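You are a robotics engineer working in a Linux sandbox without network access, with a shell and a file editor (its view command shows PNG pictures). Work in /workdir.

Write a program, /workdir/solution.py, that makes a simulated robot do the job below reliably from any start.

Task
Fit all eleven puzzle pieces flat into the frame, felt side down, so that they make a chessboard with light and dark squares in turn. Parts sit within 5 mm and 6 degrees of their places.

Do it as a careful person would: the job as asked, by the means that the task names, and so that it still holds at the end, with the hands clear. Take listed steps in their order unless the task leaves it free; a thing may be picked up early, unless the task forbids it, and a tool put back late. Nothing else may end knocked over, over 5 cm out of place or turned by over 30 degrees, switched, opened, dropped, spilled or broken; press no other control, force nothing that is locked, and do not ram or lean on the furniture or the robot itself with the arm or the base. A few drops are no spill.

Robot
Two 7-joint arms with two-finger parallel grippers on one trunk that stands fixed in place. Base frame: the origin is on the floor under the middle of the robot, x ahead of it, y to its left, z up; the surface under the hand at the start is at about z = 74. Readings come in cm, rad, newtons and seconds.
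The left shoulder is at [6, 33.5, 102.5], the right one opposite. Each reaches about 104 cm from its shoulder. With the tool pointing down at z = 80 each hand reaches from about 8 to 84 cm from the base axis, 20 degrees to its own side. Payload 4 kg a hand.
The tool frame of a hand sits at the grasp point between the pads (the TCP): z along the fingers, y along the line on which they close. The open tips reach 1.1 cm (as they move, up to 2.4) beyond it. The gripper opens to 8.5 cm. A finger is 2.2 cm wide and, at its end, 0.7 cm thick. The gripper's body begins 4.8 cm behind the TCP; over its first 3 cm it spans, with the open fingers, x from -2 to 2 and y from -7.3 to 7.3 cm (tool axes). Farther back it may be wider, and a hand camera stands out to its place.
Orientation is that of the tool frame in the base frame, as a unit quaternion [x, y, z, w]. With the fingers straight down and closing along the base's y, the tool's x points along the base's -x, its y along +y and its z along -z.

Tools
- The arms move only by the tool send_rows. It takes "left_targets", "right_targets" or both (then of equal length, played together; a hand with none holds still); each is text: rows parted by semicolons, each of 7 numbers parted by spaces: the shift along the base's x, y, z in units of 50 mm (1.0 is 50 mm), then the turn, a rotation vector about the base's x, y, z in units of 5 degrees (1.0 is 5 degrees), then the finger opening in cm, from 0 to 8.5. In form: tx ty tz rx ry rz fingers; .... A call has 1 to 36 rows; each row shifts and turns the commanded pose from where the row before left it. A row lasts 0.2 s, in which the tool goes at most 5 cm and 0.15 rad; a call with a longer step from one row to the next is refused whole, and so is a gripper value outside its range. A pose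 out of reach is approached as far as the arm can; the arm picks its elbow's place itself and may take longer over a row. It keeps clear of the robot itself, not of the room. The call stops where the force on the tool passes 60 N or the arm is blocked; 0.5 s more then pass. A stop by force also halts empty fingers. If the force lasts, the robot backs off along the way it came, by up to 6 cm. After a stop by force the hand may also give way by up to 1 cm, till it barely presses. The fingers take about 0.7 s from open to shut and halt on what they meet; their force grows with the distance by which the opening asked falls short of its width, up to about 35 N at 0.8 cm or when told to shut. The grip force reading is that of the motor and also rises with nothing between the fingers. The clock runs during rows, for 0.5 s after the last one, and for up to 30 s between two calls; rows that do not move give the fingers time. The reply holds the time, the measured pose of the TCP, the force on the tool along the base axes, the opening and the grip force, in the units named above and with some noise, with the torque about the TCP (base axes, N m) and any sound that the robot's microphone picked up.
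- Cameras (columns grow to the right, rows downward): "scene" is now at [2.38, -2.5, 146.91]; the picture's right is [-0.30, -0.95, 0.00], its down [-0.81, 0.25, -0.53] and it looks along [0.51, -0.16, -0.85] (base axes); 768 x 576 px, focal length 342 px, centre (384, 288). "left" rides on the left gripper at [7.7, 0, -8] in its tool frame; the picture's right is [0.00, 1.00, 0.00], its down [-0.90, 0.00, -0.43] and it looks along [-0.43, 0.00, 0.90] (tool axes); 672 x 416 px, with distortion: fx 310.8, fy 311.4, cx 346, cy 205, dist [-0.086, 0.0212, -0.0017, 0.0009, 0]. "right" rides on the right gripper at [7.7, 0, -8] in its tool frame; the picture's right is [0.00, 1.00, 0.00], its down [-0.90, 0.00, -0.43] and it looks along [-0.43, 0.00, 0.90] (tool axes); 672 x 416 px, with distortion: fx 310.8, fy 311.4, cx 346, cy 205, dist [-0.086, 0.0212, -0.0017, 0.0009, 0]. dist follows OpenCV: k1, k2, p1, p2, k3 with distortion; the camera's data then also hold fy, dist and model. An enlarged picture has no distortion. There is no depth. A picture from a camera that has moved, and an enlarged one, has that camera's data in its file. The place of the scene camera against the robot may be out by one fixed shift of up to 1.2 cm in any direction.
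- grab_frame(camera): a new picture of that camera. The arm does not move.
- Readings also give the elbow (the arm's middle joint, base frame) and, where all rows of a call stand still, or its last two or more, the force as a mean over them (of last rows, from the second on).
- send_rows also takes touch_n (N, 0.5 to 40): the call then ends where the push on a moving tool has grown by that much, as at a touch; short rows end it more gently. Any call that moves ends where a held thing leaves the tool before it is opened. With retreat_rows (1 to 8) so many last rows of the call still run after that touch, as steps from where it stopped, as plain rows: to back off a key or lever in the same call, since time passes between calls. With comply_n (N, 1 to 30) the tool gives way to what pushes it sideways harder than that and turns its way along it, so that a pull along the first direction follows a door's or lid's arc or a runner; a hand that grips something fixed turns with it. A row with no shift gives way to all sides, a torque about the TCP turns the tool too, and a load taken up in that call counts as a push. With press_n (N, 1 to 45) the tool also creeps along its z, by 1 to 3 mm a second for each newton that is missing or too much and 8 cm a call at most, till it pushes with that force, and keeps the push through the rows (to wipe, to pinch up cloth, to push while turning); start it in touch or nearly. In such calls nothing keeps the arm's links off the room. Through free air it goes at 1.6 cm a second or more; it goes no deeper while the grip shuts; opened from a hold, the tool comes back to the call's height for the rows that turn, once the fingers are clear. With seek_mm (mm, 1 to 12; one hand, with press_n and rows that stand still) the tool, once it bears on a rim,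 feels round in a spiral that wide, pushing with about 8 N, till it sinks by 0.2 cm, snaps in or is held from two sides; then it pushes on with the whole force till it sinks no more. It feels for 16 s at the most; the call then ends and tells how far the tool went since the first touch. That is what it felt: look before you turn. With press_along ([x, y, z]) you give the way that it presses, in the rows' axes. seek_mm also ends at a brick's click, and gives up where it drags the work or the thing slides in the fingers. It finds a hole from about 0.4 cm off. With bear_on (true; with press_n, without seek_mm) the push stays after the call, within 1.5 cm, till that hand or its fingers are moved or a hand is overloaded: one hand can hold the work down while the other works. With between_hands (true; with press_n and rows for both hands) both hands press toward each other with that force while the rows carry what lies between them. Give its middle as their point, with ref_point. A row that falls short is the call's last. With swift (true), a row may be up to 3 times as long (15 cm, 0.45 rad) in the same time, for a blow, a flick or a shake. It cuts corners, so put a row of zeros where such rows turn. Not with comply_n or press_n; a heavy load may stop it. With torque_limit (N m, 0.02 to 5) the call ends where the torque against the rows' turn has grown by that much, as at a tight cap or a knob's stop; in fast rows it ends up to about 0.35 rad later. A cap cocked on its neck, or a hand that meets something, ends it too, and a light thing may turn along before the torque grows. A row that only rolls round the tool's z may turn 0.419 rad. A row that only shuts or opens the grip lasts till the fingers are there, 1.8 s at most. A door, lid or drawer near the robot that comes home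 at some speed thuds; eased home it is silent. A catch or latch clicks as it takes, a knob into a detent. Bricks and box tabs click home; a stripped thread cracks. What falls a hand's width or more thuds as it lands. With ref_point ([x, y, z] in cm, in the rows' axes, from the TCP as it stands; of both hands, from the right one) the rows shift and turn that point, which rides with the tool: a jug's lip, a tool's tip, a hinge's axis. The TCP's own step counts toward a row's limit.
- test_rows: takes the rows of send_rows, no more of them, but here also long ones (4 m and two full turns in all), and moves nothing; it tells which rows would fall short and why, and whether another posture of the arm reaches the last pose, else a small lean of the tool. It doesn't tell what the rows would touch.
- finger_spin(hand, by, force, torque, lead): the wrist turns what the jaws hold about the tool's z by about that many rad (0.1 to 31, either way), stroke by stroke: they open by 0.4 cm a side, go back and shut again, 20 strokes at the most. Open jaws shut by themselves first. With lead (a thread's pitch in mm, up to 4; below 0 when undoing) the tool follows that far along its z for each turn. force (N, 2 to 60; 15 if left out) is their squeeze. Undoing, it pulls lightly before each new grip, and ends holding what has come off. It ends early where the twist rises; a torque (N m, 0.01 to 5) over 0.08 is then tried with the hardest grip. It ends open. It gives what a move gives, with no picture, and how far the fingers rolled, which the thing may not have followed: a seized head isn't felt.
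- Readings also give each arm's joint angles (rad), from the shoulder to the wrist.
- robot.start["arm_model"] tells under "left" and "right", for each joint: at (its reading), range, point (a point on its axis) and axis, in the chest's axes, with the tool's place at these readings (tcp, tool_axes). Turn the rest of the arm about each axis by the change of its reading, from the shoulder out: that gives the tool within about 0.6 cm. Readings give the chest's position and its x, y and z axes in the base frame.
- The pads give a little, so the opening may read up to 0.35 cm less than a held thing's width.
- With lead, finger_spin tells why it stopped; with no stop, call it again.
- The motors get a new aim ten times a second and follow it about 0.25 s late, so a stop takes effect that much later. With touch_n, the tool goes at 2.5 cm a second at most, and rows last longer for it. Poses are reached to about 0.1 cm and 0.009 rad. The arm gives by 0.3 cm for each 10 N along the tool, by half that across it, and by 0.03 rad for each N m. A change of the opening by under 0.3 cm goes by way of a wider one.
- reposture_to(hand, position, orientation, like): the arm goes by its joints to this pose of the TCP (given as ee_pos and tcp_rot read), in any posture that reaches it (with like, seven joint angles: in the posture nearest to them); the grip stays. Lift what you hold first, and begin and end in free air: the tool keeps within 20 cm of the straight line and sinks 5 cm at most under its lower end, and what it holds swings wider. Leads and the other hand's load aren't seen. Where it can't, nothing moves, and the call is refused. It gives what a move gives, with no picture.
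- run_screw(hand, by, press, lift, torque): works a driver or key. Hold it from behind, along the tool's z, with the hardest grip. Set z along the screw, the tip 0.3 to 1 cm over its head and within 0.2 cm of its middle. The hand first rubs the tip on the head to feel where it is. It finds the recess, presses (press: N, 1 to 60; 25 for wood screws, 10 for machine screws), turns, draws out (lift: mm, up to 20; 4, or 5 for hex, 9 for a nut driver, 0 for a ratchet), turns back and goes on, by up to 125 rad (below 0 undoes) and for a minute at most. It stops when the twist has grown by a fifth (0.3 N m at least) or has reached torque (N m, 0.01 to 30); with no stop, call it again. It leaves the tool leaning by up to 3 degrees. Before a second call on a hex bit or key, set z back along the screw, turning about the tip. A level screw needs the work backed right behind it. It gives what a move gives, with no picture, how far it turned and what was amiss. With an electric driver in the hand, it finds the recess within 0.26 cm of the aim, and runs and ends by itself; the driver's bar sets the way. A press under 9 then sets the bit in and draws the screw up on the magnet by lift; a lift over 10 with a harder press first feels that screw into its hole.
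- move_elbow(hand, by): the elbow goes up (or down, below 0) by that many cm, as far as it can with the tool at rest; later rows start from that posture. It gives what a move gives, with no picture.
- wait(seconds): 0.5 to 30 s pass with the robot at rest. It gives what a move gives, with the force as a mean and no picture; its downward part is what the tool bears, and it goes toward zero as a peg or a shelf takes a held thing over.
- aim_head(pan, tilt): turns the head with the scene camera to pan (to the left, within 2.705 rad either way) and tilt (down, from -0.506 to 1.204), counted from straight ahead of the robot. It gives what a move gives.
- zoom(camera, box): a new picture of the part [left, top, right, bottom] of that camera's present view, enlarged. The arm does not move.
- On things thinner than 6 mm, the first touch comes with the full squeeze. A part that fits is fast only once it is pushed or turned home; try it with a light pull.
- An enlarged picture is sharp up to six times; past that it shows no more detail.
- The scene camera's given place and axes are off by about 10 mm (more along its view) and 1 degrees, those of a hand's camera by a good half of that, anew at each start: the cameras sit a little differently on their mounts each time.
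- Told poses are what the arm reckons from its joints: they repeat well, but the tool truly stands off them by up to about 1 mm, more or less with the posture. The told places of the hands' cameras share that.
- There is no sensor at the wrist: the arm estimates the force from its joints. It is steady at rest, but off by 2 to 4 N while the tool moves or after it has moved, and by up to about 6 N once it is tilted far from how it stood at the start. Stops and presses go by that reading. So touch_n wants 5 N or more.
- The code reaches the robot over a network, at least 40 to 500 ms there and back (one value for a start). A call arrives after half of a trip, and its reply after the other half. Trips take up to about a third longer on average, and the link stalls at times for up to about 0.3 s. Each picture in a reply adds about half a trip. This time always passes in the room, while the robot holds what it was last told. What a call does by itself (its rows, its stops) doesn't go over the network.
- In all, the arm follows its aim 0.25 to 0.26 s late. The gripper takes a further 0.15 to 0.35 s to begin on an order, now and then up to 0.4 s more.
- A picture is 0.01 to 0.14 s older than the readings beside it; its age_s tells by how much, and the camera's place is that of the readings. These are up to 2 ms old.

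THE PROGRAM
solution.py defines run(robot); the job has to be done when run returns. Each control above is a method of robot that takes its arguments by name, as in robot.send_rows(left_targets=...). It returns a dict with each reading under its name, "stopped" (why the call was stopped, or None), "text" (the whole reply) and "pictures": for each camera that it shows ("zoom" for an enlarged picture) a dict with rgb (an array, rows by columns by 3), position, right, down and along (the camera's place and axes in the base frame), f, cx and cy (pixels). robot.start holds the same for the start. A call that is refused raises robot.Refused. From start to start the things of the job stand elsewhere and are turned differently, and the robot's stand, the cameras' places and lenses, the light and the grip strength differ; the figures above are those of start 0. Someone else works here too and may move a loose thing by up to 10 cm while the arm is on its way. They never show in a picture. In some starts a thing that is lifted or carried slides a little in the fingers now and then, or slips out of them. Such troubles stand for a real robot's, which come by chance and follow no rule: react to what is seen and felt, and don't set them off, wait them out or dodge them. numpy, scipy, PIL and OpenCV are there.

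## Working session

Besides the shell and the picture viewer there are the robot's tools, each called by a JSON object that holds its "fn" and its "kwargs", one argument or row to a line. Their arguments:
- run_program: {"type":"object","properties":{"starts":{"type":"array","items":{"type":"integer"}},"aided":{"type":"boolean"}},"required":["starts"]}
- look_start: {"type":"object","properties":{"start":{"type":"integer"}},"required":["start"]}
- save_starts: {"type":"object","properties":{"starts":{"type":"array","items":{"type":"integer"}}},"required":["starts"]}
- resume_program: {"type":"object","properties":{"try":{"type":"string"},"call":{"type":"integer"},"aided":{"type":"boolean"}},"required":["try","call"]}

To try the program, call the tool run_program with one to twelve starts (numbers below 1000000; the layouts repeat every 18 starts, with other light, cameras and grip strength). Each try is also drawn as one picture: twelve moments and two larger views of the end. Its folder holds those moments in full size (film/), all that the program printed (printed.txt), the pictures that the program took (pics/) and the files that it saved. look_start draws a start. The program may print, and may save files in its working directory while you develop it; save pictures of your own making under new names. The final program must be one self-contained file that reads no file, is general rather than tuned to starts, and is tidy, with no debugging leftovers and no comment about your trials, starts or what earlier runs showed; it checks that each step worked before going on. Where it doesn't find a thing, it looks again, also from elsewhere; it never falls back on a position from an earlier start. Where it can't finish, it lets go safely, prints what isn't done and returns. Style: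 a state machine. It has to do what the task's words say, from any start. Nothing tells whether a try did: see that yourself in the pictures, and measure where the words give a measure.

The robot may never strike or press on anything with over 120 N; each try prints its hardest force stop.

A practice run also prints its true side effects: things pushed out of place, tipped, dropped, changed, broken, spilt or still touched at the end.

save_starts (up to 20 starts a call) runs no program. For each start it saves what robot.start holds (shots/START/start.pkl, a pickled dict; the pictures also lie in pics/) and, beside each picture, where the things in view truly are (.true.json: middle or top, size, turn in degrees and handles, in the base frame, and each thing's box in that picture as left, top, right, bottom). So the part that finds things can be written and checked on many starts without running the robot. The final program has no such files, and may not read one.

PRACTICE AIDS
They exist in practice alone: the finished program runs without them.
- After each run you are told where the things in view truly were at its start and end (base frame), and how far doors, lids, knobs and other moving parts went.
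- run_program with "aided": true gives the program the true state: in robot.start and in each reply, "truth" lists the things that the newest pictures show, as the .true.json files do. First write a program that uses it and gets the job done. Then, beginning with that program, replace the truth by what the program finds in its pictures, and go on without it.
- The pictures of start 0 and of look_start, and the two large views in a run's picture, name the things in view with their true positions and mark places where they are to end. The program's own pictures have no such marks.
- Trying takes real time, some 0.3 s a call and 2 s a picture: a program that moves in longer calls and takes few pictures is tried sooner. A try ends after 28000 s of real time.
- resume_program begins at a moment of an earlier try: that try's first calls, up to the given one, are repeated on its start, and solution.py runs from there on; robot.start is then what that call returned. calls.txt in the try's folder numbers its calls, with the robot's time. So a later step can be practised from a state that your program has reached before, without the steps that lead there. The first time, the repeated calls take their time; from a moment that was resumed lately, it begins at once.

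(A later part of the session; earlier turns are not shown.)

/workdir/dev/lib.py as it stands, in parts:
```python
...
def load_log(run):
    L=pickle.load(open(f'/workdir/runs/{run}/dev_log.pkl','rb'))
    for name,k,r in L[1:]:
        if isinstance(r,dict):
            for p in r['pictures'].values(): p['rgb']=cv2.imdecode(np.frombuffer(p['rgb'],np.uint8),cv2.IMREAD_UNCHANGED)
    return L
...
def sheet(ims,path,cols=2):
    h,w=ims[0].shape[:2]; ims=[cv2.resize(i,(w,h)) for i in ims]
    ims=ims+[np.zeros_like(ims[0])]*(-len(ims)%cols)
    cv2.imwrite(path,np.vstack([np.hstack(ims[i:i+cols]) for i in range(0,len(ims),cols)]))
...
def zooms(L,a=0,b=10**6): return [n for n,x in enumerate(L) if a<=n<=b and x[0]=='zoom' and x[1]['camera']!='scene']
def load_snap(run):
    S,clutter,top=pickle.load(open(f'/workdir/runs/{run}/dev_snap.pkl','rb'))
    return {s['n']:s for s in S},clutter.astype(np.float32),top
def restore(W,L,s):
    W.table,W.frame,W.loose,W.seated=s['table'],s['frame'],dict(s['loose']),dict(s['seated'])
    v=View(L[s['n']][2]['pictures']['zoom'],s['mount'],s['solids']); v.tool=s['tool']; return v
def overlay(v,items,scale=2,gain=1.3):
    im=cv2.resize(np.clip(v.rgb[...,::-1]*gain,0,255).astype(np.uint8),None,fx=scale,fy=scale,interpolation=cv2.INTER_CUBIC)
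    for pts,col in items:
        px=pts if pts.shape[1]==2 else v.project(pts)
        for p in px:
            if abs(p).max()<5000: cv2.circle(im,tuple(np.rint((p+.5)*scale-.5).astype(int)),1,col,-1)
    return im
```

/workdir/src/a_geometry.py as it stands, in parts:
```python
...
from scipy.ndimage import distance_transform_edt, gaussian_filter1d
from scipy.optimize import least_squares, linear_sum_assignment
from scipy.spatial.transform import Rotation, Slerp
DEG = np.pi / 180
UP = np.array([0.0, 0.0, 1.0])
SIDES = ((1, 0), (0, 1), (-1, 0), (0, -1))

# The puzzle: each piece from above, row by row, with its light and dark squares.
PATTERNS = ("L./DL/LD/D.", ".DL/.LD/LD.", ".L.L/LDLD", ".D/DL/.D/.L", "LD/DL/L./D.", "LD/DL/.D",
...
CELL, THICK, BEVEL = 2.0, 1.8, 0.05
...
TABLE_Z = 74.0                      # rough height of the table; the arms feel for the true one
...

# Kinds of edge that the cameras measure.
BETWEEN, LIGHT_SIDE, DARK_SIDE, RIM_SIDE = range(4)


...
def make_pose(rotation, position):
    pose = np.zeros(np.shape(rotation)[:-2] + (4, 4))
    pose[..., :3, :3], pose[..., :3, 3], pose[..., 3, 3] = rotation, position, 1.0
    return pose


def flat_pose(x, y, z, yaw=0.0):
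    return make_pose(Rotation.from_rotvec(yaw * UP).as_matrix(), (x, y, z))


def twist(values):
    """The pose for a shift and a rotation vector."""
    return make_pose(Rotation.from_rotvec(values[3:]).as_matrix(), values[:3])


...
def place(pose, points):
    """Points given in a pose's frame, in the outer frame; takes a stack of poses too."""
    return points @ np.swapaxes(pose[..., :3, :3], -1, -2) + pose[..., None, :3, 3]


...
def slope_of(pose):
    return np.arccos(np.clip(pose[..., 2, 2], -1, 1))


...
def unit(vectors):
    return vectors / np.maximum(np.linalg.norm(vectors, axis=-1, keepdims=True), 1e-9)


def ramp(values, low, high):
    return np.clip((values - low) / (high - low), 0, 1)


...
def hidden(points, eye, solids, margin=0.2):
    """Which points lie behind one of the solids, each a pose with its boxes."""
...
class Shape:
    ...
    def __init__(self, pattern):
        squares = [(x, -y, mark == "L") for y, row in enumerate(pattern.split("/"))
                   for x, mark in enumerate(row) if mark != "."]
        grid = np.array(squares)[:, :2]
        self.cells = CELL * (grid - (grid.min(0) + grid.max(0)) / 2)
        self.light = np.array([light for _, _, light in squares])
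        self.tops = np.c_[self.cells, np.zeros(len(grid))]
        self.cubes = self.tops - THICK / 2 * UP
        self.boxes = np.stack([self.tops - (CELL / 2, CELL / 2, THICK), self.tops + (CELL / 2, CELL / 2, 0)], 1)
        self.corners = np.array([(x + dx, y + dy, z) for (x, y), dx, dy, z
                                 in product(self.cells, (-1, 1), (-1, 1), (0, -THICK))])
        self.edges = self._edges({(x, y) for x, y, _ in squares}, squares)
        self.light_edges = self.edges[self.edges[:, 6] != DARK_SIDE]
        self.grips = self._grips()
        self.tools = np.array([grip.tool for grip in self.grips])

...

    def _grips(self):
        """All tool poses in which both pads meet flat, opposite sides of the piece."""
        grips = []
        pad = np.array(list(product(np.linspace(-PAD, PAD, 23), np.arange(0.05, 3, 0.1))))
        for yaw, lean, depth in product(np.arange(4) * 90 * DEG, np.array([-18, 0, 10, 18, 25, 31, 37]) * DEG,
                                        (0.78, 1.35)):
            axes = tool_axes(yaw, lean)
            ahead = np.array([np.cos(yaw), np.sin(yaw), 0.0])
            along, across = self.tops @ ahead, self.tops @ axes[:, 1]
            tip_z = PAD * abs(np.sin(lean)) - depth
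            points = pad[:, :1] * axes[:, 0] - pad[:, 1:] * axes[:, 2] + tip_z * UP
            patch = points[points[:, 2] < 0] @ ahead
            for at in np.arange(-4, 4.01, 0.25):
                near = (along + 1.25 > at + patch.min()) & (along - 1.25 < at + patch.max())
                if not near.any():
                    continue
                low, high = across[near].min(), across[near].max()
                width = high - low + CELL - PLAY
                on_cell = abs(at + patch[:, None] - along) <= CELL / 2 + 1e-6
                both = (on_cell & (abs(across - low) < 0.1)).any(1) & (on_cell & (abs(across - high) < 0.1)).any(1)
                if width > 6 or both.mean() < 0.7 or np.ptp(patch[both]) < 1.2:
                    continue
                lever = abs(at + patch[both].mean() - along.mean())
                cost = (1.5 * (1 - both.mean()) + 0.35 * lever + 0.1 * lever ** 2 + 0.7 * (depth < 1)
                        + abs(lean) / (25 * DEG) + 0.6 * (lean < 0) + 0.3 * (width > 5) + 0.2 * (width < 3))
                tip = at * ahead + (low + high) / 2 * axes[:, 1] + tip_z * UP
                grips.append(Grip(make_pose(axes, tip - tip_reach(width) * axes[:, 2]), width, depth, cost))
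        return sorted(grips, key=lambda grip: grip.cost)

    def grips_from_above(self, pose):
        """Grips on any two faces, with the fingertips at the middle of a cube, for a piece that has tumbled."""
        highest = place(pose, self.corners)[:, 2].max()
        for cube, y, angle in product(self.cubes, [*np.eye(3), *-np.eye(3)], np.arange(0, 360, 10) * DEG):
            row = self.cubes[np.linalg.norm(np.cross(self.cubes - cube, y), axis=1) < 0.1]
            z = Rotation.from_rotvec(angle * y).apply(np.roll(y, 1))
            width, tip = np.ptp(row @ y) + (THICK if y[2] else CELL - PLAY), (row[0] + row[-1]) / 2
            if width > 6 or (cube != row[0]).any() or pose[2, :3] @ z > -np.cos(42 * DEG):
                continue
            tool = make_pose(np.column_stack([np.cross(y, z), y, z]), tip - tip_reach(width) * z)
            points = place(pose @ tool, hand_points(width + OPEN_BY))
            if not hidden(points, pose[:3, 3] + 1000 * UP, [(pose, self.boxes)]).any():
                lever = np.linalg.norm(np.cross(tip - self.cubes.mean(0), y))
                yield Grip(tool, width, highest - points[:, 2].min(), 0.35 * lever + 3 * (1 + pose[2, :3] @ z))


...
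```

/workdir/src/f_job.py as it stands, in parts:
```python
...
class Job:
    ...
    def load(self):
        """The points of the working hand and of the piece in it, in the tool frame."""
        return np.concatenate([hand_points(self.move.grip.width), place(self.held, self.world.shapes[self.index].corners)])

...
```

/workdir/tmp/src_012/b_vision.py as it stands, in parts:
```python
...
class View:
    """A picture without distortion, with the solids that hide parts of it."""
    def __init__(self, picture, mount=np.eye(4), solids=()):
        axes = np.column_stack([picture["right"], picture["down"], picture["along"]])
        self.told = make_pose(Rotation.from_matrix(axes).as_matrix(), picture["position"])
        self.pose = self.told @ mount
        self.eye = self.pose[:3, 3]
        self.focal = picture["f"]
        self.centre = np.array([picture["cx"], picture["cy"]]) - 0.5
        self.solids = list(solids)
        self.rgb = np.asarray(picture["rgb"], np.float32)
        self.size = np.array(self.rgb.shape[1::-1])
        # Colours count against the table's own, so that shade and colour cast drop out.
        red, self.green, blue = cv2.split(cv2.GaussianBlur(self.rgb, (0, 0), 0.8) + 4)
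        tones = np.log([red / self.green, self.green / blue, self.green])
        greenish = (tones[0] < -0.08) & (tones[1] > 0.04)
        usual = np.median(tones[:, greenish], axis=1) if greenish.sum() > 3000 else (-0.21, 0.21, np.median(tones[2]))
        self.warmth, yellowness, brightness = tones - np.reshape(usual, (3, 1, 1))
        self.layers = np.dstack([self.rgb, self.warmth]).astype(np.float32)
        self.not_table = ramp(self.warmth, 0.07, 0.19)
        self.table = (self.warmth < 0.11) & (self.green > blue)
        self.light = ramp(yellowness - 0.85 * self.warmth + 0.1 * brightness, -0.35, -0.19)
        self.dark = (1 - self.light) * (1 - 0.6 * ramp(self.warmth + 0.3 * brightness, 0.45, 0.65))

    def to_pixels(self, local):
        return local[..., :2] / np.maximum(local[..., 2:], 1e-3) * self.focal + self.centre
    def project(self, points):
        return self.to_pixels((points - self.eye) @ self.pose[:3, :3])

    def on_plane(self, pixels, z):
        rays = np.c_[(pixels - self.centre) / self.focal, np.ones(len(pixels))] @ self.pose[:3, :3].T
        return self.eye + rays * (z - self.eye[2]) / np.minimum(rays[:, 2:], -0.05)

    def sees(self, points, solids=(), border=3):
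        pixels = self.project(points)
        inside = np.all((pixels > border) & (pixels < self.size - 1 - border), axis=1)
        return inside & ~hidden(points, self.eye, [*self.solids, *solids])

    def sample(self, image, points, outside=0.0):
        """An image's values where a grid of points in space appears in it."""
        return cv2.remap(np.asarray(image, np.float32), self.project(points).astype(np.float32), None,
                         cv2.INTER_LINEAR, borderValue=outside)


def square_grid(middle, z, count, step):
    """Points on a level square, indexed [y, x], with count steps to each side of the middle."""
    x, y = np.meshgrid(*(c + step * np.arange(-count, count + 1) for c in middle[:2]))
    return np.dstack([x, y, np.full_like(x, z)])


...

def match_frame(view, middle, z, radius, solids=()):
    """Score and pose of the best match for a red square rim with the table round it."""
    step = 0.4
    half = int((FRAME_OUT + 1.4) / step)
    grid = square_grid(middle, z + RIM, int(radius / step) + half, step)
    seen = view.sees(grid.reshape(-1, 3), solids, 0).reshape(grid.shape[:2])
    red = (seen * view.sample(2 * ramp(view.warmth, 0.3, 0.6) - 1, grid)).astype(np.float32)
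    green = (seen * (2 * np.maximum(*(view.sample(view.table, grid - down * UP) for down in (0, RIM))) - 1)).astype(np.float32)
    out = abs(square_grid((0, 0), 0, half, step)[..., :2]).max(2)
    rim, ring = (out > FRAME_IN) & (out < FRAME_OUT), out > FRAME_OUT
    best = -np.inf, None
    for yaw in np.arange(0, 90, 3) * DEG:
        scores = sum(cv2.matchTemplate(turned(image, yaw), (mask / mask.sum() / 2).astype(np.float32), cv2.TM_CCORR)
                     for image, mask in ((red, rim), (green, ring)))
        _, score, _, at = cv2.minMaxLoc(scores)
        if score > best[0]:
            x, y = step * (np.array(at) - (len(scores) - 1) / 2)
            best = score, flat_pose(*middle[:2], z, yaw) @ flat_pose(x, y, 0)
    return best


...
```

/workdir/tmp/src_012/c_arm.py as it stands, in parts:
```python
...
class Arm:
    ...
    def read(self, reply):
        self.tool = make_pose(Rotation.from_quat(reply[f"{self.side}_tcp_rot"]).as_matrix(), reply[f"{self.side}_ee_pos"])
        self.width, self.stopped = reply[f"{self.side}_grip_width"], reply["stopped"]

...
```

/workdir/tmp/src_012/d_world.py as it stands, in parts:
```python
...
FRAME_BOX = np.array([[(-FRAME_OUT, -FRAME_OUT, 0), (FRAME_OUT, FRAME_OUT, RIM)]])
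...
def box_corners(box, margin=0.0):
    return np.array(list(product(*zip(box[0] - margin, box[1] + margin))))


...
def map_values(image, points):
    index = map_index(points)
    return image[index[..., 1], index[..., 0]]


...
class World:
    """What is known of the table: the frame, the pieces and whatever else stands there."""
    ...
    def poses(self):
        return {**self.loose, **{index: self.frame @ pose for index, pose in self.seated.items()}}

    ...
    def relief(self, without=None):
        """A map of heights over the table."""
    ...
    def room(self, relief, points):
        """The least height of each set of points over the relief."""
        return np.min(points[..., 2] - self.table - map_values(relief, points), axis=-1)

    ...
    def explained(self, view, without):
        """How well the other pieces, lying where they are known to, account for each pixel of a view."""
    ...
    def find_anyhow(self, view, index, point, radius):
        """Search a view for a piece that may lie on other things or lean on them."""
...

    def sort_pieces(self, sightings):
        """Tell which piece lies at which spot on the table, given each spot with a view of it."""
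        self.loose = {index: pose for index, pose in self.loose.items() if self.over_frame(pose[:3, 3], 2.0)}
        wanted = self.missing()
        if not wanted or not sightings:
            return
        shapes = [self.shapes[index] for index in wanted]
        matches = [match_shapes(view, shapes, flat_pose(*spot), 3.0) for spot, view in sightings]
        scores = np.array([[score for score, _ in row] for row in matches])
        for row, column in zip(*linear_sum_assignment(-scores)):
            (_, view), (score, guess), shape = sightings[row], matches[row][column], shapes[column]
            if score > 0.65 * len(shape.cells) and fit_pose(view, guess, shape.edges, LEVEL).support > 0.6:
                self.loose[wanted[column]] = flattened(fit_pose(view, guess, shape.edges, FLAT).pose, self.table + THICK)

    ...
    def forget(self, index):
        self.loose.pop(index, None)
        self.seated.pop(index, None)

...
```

```bash
cd /workdir; cat dev/t_any.py; python - <<'E'
def sub(path, old, new):
    s=open(path).read(); assert s.count(old)==1,(path,old,s.count(old)); open(path,'w').write(s.replace(old,new))
G,V,D='src/a_geometry.py','src/b_vision.py','src/d_world.py'
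sub(G,'''# Kinds of edge that the cameras measure.
BETWEEN, LIGHT_SIDE, DARK_SIDE, RIM_SIDE = range(4)
''','''# Kinds of edge and colours of face that the cameras measure.
BETWEEN, LIGHT_SIDE, DARK_SIDE, RIM_SIDE = range(4)
DARK, LIGHT, FELT = range(3)
''')
sub(G,"from scipy.optimize import least_squares, linear_sum_assignment","from scipy.optimize import least_squares, linear_sum_assignment, minimize")
sub(G,'''SIDES = ((1, 0), (0, 1), (-1, 0), (0, -1))
''','''SIDES = ((1, 0), (0, 1), (-1, 0), (0, -1))
AXES = (*np.eye(3), *-np.eye(3))
''')
sub(G,"product(self.cubes, [*np.eye(3), *-np.eye(3)], np.arange","product(self.cubes, AXES, np.arange")
sub(G,'''        self.grips = self._grips()
''','''        self.faces = self._faces()
        self.grips = self._grips()
''')
sub(G,'''    def _grips(self):''','''    def _faces(self):
        """Rows of point, outward normal and colour all over the outside."""
        rows = []
        for (cube, light), normal in product(zip(self.cubes, self.light), AXES):
            if np.linalg.norm(cube + CELL * normal - self.cubes, axis=1).min() > 0.1:
                colour = FELT if normal[2] < 0 else LIGHT if light else DARK
                for a, b in product((-0.7, 0, 0.7), repeat=2):
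                    out = normal + a * np.roll(normal, 1) + b * np.roll(normal, 2)
                    rows.append((*(cube + out * (CELL, CELL, THICK) / 2), *normal, colour))
        return np.array(rows)

    def _grips(self):''')
sub(V,'''self.warmth + 0.3 * brightness, 0.45, 0.65))
''','''self.warmth + 0.3 * brightness, 0.45, 0.65))
        self.felt = ramp(yellowness - self.warmth, 0.15, 0.4)
''')
sub(V,'''def match_frame(''','''def face_evidence(view, explained):
    """For each pixel, how it speaks for or against a face of each colour, and how well known things explain it."""
    pixels = np.mgrid[2:view.size[0]:4, 2:view.size[1]:4].T
    clear = view.sees(view.on_plane(pixels.reshape(-1, 2), TABLE_Z), border=0).reshape(pixels.shape[:2])
    shares = np.dstack([view.not_table * view.dark, view.not_table * view.light, view.felt])
    layers = np.dstack([2 * shares - 1, explained]) * cv2.resize(clear.astype(np.float32), view.size)[..., None]
    return view, layers.astype(np.float32)


def weigh_faces(evidence, shape, pose, shifts):
    """For each shift of a piece, the area in cm2 of each colour that the views bear out, and the area explained anyway.

    Also gives the area of each colour that is turned to the cameras.
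    """
    borne_out, shown = np.zeros((len(shifts), 4)), np.zeros(3)
    points, normals = place(pose, shape.faces[:, :3]), shape.faces[:, 3:6] @ pose[:3, :3].T
    for view, layers in evidence:
        eye = view.eye - shifts.mean(0)
        areas = CELL ** 2 / 9 * np.sum(unit(eye - points) * normals, axis=1) / len(evidence)
        front = np.flatnonzero(areas > 0)
        front = front[~hidden(points[front], eye, [(pose, shape.boxes)], -0.02)]
        weights = areas[front, None] * np.c_[np.eye(3)[shape.faces[front, 6].astype(int)], np.ones(len(front))]
        borne_out += np.sum(view.sample(layers, points[front] + shifts[:, None]) * weights, axis=1)
        shown += weights[:, :3].sum(0)
    return borne_out, shown


def match_frame(''')
sub(D,'''    def sort_pieces(''','''    def find_tumbled(self, views, index, point, radius):
        """Search views for a piece that lies on its side or on its face."""
        shape, ground = self.shapes[index], self.relief(index) * (self.clutter == 0)
        evidence = [face_evidence(view, self.explained(view, index)) for view in views]
        grid = square_grid(point, self.table + THICK, int(radius / 0.7), 0.7)
        news = sum(view.sample(np.maximum(layers[..., :3].max(2) - layers[..., 3], 0), grid) for view, layers in evidence)
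        news = cv2.blur(news, (5, 5)) * map_values(self.table_top, grid) / len(views)
        spots = grid[news > max(0.5 * news.max(), 0.15)]
        if not len(spots):
            return None
        guesses = []
        for slope, roll, yaw in product(range(60, 181, 30), range(0, 360, 15), range(0, 360, 15)):
            if slope == 90 or roll % (360 if slope == 180 else 45) == 0:
                pose = make_pose(Rotation.from_euler("ZXZ", (yaw, slope, roll), degrees=True).as_matrix(), spots.mean(0))
                pose[:3, 3] -= pose[:3, :3] @ shape.cubes.mean(0)
                shifts = spots - spots.mean(0)
                shifts[:, 2] = -self.room(ground, place(pose, shape.corners) + shifts[:, None])
                scores = weigh_faces(evidence, shape, pose, shifts)[0] @ (1, 1, 1, -1)
                guesses.append((scores.max(), flat_pose(*shifts[scores.argmax()]) @ pose))
        guesses.sort(key=lambda guess: -guess[0])
        return self.see_tumbled(views, index, [pose for _, pose in guesses[:12]])

    def see_tumbled(self, views, index, guesses):
        """The pose of a tumbled piece near one of the guesses, or None where the pictures do not bear it out."""
        shape, ground = self.shapes[index], self.relief(index) * (self.clutter == 0)
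        evidence = [face_evidence(view, self.explained(view, index)) for view in views]
        steps = np.array([0.3, 0.3, 0.3, 5 * DEG, 5 * DEG, 5 * DEG])

        def cost(values, guess):
            pose = guess @ twist(values * steps)
            afloat = self.room(ground, place(pose, shape.corners))
            return 4 * afloat ** 2 - weigh_faces(evidence, shape, pose, np.zeros((1, 3)))[0][0] @ (1, 1, 1, -1)

        simplex = np.r_[np.zeros((1, 6)), np.eye(6)]
        fits = [minimize(cost, simplex[0], (guess,), "Nelder-Mead", options={"initial_simplex": simplex, "maxfev": 300})
                for guess in guesses]
        fit, guess = min(zip(fits, guesses), key=lambda pair: pair[0].fun)
        pose = guess @ twist(fit.x * steps)
        (borne_out,), shown = weigh_faces(evidence, shape, pose, np.zeros((1, 3)))
        self.debug = pose, borne_out, shown, sorted(round(-f.fun, 1) for f in fits)[::-1]
        return pose if np.all(borne_out[:3] > 0.5 * shown - 0.5) and -fit.fun > 0.3 * shown.sum() else None

    def sort_pieces(''')
E
cat > dev/t_tumbled.py <<'E'
exec(open('/workdir/dev/lib.py').read())
import ast
ims=[]
for run in sys.argv[1:]:
    L=load_log(run); S,_,top=load_snap(run); W=World(); W.table_top=top
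    for line in open(f'runs/{run}/dev_log.txt'):
        if line.startswith('VIEWS'):
            _,i,n,t=line.split(' ',3); i,n,t=int(i),int(n),ast.literal_eval(t)
            zs=zooms(L,0,n)[-2:]; vs=[restore(W,L,S[z]) for z in zs]; W.forget(i); sh=W.shapes[i]
            point=np.r_[S[zs[0]]['last_seen'][:2,3],W.table+THICK]
            old=[W.find_anyhow(v,i,point,12) for v in vs]
            t0=time.time(); W.debug=None; p=W.find_tumbled(vs,i,point,12); t0=time.time()-t0
            q,b,s,f=W.debug
            print(run[-1],i,'old',[o is not None for o in old],'ok' if p is not None else 'NO',place(q,np.array([[0,0,-.9]]))[0].round(1),'slope %.0f'%(slope_of(q)/DEG),'|',t and (t[0]['centre'],t[0]['tilt']),b.round(1),s.round(1),[float(x) for x in f[:6]],'%.0fs'%t0)
            v=vs[0]; pts=place(q,sh.faces[:,:3]); nr=sh.faces[:,3:6]@q[:3,:3].T; fr=((v.eye-pts)*nr).sum(1)>0; fr&=~hidden(pts,v.eye,[(q,sh.boxes)],-.02)
            im=overlay(v,[(pts[fr&(sh.faces[:,6]==k)],c) for k,c in enumerate([(0,0,255),(255,0,0),(0,255,255)])])
            x,y=(2*v.project(q[None,:3,3])[0]).astype(int); x,y=np.clip(x,130,1214),np.clip(y,130,702); ims.append(im[y-130:y+130,x-130:x+130])
sheet(ims,'tmp/a.png',6)
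E
python dev/t_tumbled.py 013_start0 013_start3
```

```text
exec(open('/workdir/dev/lib.py').read())
import os,re
def search_views(run):
    path=f'/workdir/tmp/any_{run}.pkl'
    if os.path.exists(path): return pickle.load(open(path,'rb'))
    L=load_log(run); S,clutter,top=load_snap(run); out=[]
    for l in open(f'/workdir/runs/{run}/dev_log.txt'):
        if l.startswith(('SEARCH->','SWEEP->')):
            a,b=map(int,l.split()[2].split('-'))
            out+=[(S[n],L[n][2]['pictures']['zoom'],l.strip()) for n in S if a<=n<=b]
    pickle.dump(out,open(path,'wb')); return out
def prepare(W,s,pic):
    W.table,W.frame,W.loose,W.seated=s['table'],s['frame'],dict(s['loose']),dict(s['seated'])
    v=View(pic,s['mount'],s['solids']); told=v.told; point=told[:3,3]+told[:3,2]*23; point[2]=W.table+THICK
    if W.over_frame(point,8): W.see_board(v)
    return v,point
0 8 old [False, False] ok [71.3 20.3 74.4] slope 176 | ([71.2, 20.2, 74.9], 180) [ 0.   0.2 19.   0. ] [ 0.   0.2 23.9] [17.3, 15.2, 15.0, 14.5, 13.2, 12.8] 2s
0 3 old [False, False] ok [42.6 -7.6 79. ] slope 107 | ([48.0, 4.4, 74.9], 180) [9.9 0.  0.  0. ] [10.7  0.   0. ] [9.9, 9.7, 9.7, 9.6, 9.6, 9.3] 5s
0 9 old [False, False] ok [ 71.  -30.5  76.3] slope 89 | ([71.1, -30.5, 76.2], 90) [ 3.9  6.8 -0.   0. ] [5.9 6.9 0. ] [10.7, 10.4, 10.4, 10.3, 10.3, 10.2] 2s
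0 0 old [False, False] NO [ 40.1 -10.7  78.4] slope 58 | ([37.6, -9.5, 76.0], 90) [10.7  2.4  0.   0. ] [14.5 10.2  0. ] [13.0, 12.6, 12.6, 12.6, 12.6, 12.2] 4s
0 1 old [False, False] NO [ 67.7 -45.9  74.9] slope 174 | ([67.8, -45.9, 74.9], 180) [-0.2  0.1  9.9  0. ] [ 0.2  0.1 23.7] [9.6, 9.2, 8.1, 6.7, 5.1, 3.9] 2s
0 4 old [False, False] ok [73.  -0.  78.1] slope 83 | ([72.9, 0.4, 78.0], 90) [3.7 4.2 0.  0. ] [4.1 4.2 0. ] [7.9, 7.8, 7.8, 7.8, 7.7, 7.7] 2s
0 5 old [False, False] ok [ 60.4 -10.2  75.9] slope 156 | ([60.4, -10.1, 75.9], 159) [ 2.5  0.  12.3  0. ] [ 3.   0.  17.6] [14.6, 7.8, 6.1, 6.0, 5.9, 5.7] 3s
0 7 old [False, False] ok [ 56.9 -57.6  76.1] slope 88 | ([56.9, -57.7, 76.2], 90) [4.5 6.8 0.  0. ] [5.9 6.9 0. ] [11.1, 11.1, 7.9, 7.3, 7.0, 6.6] 3s
0 10 old [True, True] ok [ 46.7 -24.6  75.1] slope 8 | ([46.8, -24.7, 74.9], 0) [12.4 10.5  0.   0. ] [12.7 12.8  0. ] [22.9, 17.4, 17.2, 14.3, 13.7, 11.5] 6s
0 6 old [False, False] NO [56.  15.7 74.5] slope 179 | ([56.0, 15.7, 74.9], 180) [-0.4  0.  19.8  0. ] [ 0.4  0.  23.8] [18.7, 18.4, 15.0, 12.9, 8.6, 6.1] 2s
0 2 old [True, True] ok [ 71.5 -16.9  75.2] slope 9 | ([71.5, -16.9, 74.9], 0) [ 8.1 16.5  0.   0. ] [ 8.7 16.7  0. ] [24.6, 24.5, 24.3, 20.6, 20.4, 18.7] 3s
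3 3 old [False, False] ok [53.6 -3.4 79.3] slope 81 | ([54.7, 4.9, 74.9], 180) [9. 0. 0. 0.] [10.6  0.   0. ] [9.0, 9.0, 8.8, 8.8, 8.7, 8.7] 4s
3 10 old [True, True] ok [59.6  7.3 75.2] slope 9 | ([59.6, 7.2, 74.9], 0) [11.9 12.4  0.   0. ] [12.6 12.6  0. ] [24.3, 24.1, 23.9, 17.8, 16.7, 15.3] 3s
3 0 old [False, False] NO [ 52.9 -20.3  79.2] slope 93 | [] [ 9.6 -1.4  0.   0. ] [10.5  1.5  0. ] [8.1, 8.0, 8.0, 8.0, 7.8, 7.8] 3s
3 7 old [False, False] NO [ 84.2 -41.5  74.6] slope 180 | ([84.3, -41.6, 74.9], 180) [-0.4  0.6 22.   0. ] [ 0.4  0.6 23.6] [21.9, 14.8, 14.4, 9.8, 8.7, 7.9] 2s
3 9 old [False, False] ok [43.  10.2 77.3] slope 89 | ([43.0, 10.0, 77.0], 90) [4.  8.1 0.  0. ] [4.  8.5 0. ] [12.1, 12.0, 12.0, 12.0, 12.0, 11.6] 3s
3 5 old [False, False] NO [ 43.2 -13.   77.4] slope 33 | ([41.1, -12.6, 76.0], 90) [12.4  1.6  0.   0. ] [13.8  8.5  0. ] [14.0, 13.8, 13.6, 12.8, 12.3, 12.2] 4s
3 8 old [True, False] NO [56.6 21.6 77.2] slope 87 | ([56.8, 21.6, 77.0], 90) [-0.4 13.4  0.   0. ] [ 0.4 13.7  0. ] [12.9, 12.7, 12.7, 12.6, 12.6, 12.6] 2s
3 2 old [True, True] ok [66.5 -9.3 74.7] slope 1 | ([66.4, -9.3, 74.9], 0) [ 7.3 16.3  0.   0. ] [ 8.2 16.6  0. ] [23.5, 21.5, 19.8, 19.8, 19.6, 18.6] 5s
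3 1 old [False, False] NO [ 81.6 -29.6  74.7] slope 179 | ([81.6, -29.6, 74.9], 180) [-0.6  0.2 18.4  0. ] [ 0.7  0.2 23.5] [17.7, 12.9, 12.5, 9.3, 7.9, 4.8] 2s
3 6 old [True, True] ok [69.6 29.2 75.1] slope 5 | ([69.7, 29.3, 74.9], 0) [16.1  7.9  0.   0. ] [16.3  7.9  0. ] [24.0, 24.0, 23.9, 22.9, 17.0, 11.0] 2s
```

View /workdir/tmp/a.png

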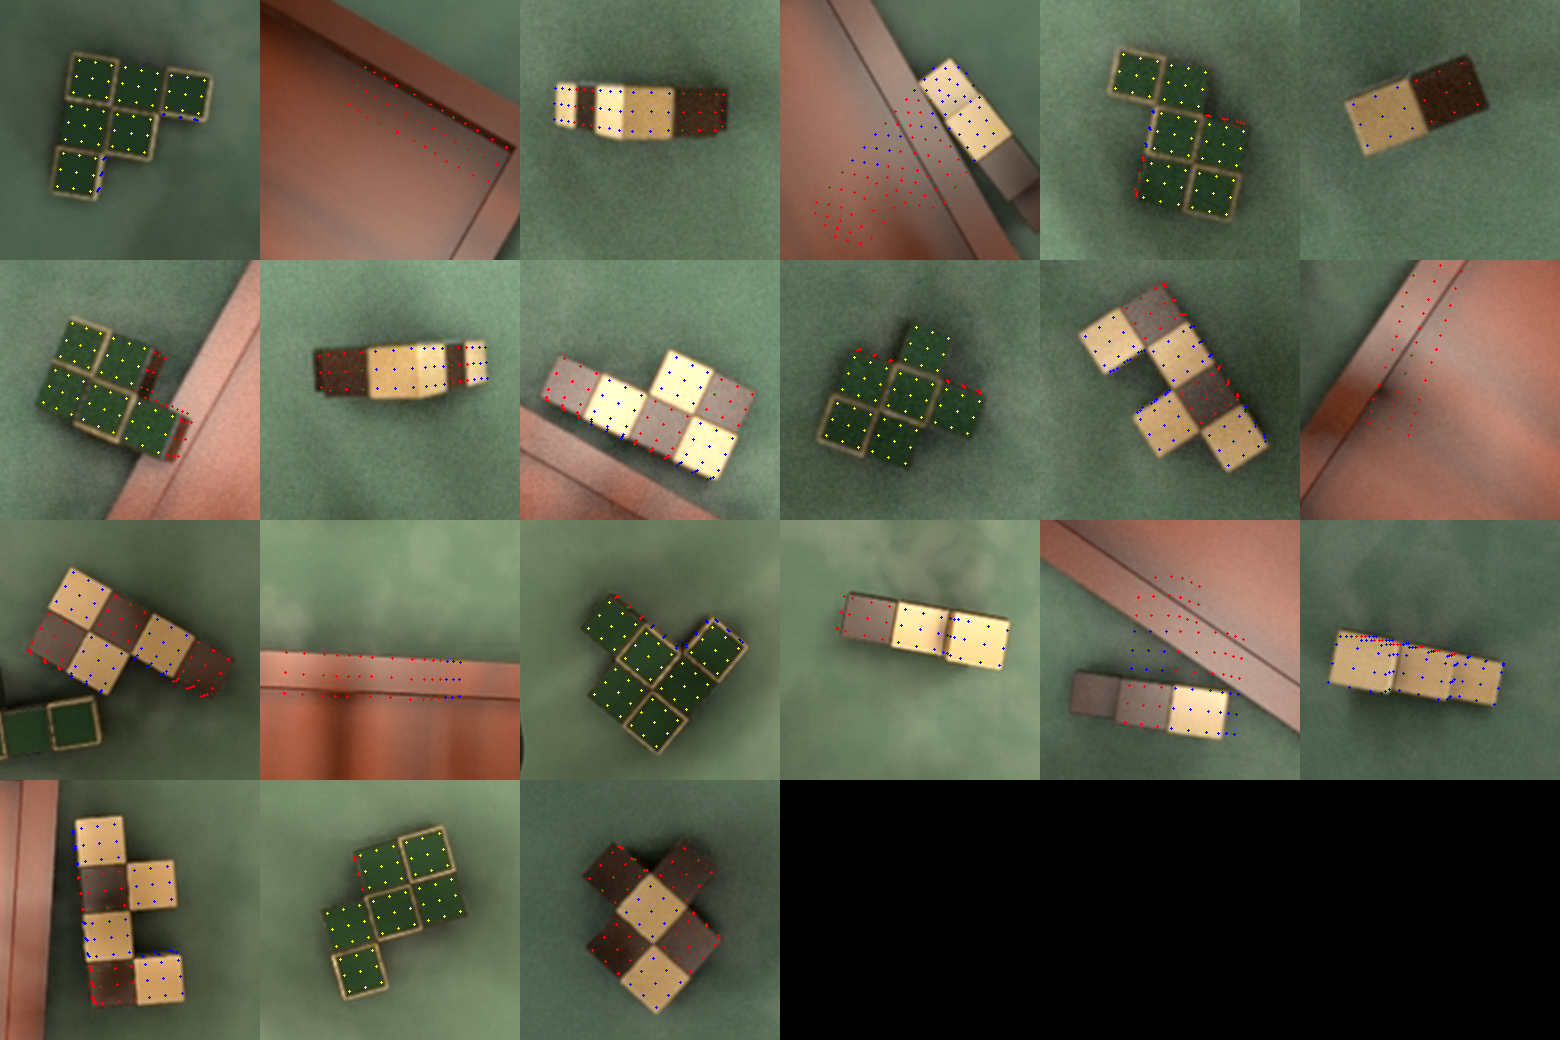

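```bash
cd /workdir; cat > dev/mk_board_views.py <<'E'
exec(open('/workdir/dev/lib.py').read())
out=[]
for run in [f'010_start{k}' for k in range(28,36)]+['009_start19','009_start22','009_start25']:
    L=load_log(run); S,clutter,top=load_snap(run); k=0
    for l in open(f'/workdir/runs/{run}/dev_log.txt'):
        if l.startswith('VERIFY->PLAN'):
            a,b=map(int,l.split()[2].split('-')); k+=1
            nxt=[S[n] for n in sorted(S) if n>b]
            if k in (1,3,6,9) and nxt and S[a]['index'] in nxt[0]['seated']:
                out.append((run,S[a],L[a][2]['pictures']['zoom'],nxt[0]['seated'][S[a]['index']],top))
pickle.dump(out,open('tmp/board_views.pkl','wb')); print(len(out))
E
python dev/mk_board_views.py; cat > tmp/fr.py <<'E'
exec(open('/workdir/dev/t_any.py').read())
W=World(); ims=[]
for run,s,pic,pose,top in pickle.load(open('tmp/board_views.pkl','rb'))[1::4]:
    W.table,W.frame,W.loose,W.seated=s['table'],s['frame'],dict(s['loose']),dict(s['seated']); v=View(pic,s['mount'],s['solids']); i=s['index']
    col=np.zeros(v.light.shape,np.uint8)
    cv2.fillConvexPoly(col,cv2.convexHull(v.project(place(W.frame,box_corners(FRAME_BOX[0]))).astype(np.int32)),3)
    for k,p in W.poses().items():
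        if k!=i:
            for box in W.shapes[k].boxes: cv2.fillConvexPoly(col,cv2.convexHull(v.project(place(p,box_corners(box))).astype(np.int32)),1)
    red=v.green*np.exp(v.warmth); m=((col==3)*(1-v.light)*(v.warmth>0.35)).astype(np.float32)
    ref=cv2.blur(red*m,(151,151))/np.maximum(cv2.blur(m,(151,151)),1e-3)
    e=ramp(red/np.maximum(ref,1),0.6,0.85)*(col==3)*(1-v.light)
    new=np.dstack([0*e,v.light*v.not_table*(col!=1),np.clip(2*v.dark*v.not_table-1-e-(col==1),0,1)])*255
    ims+=[cv2.resize(v.rgb[...,::-1].astype(np.uint8),(384,238)),cv2.resize(new.astype(np.uint8),(384,238))]
sheet(ims,'tmp/a.png',4)
E
python tmp/fr.py
```

```text
44
```

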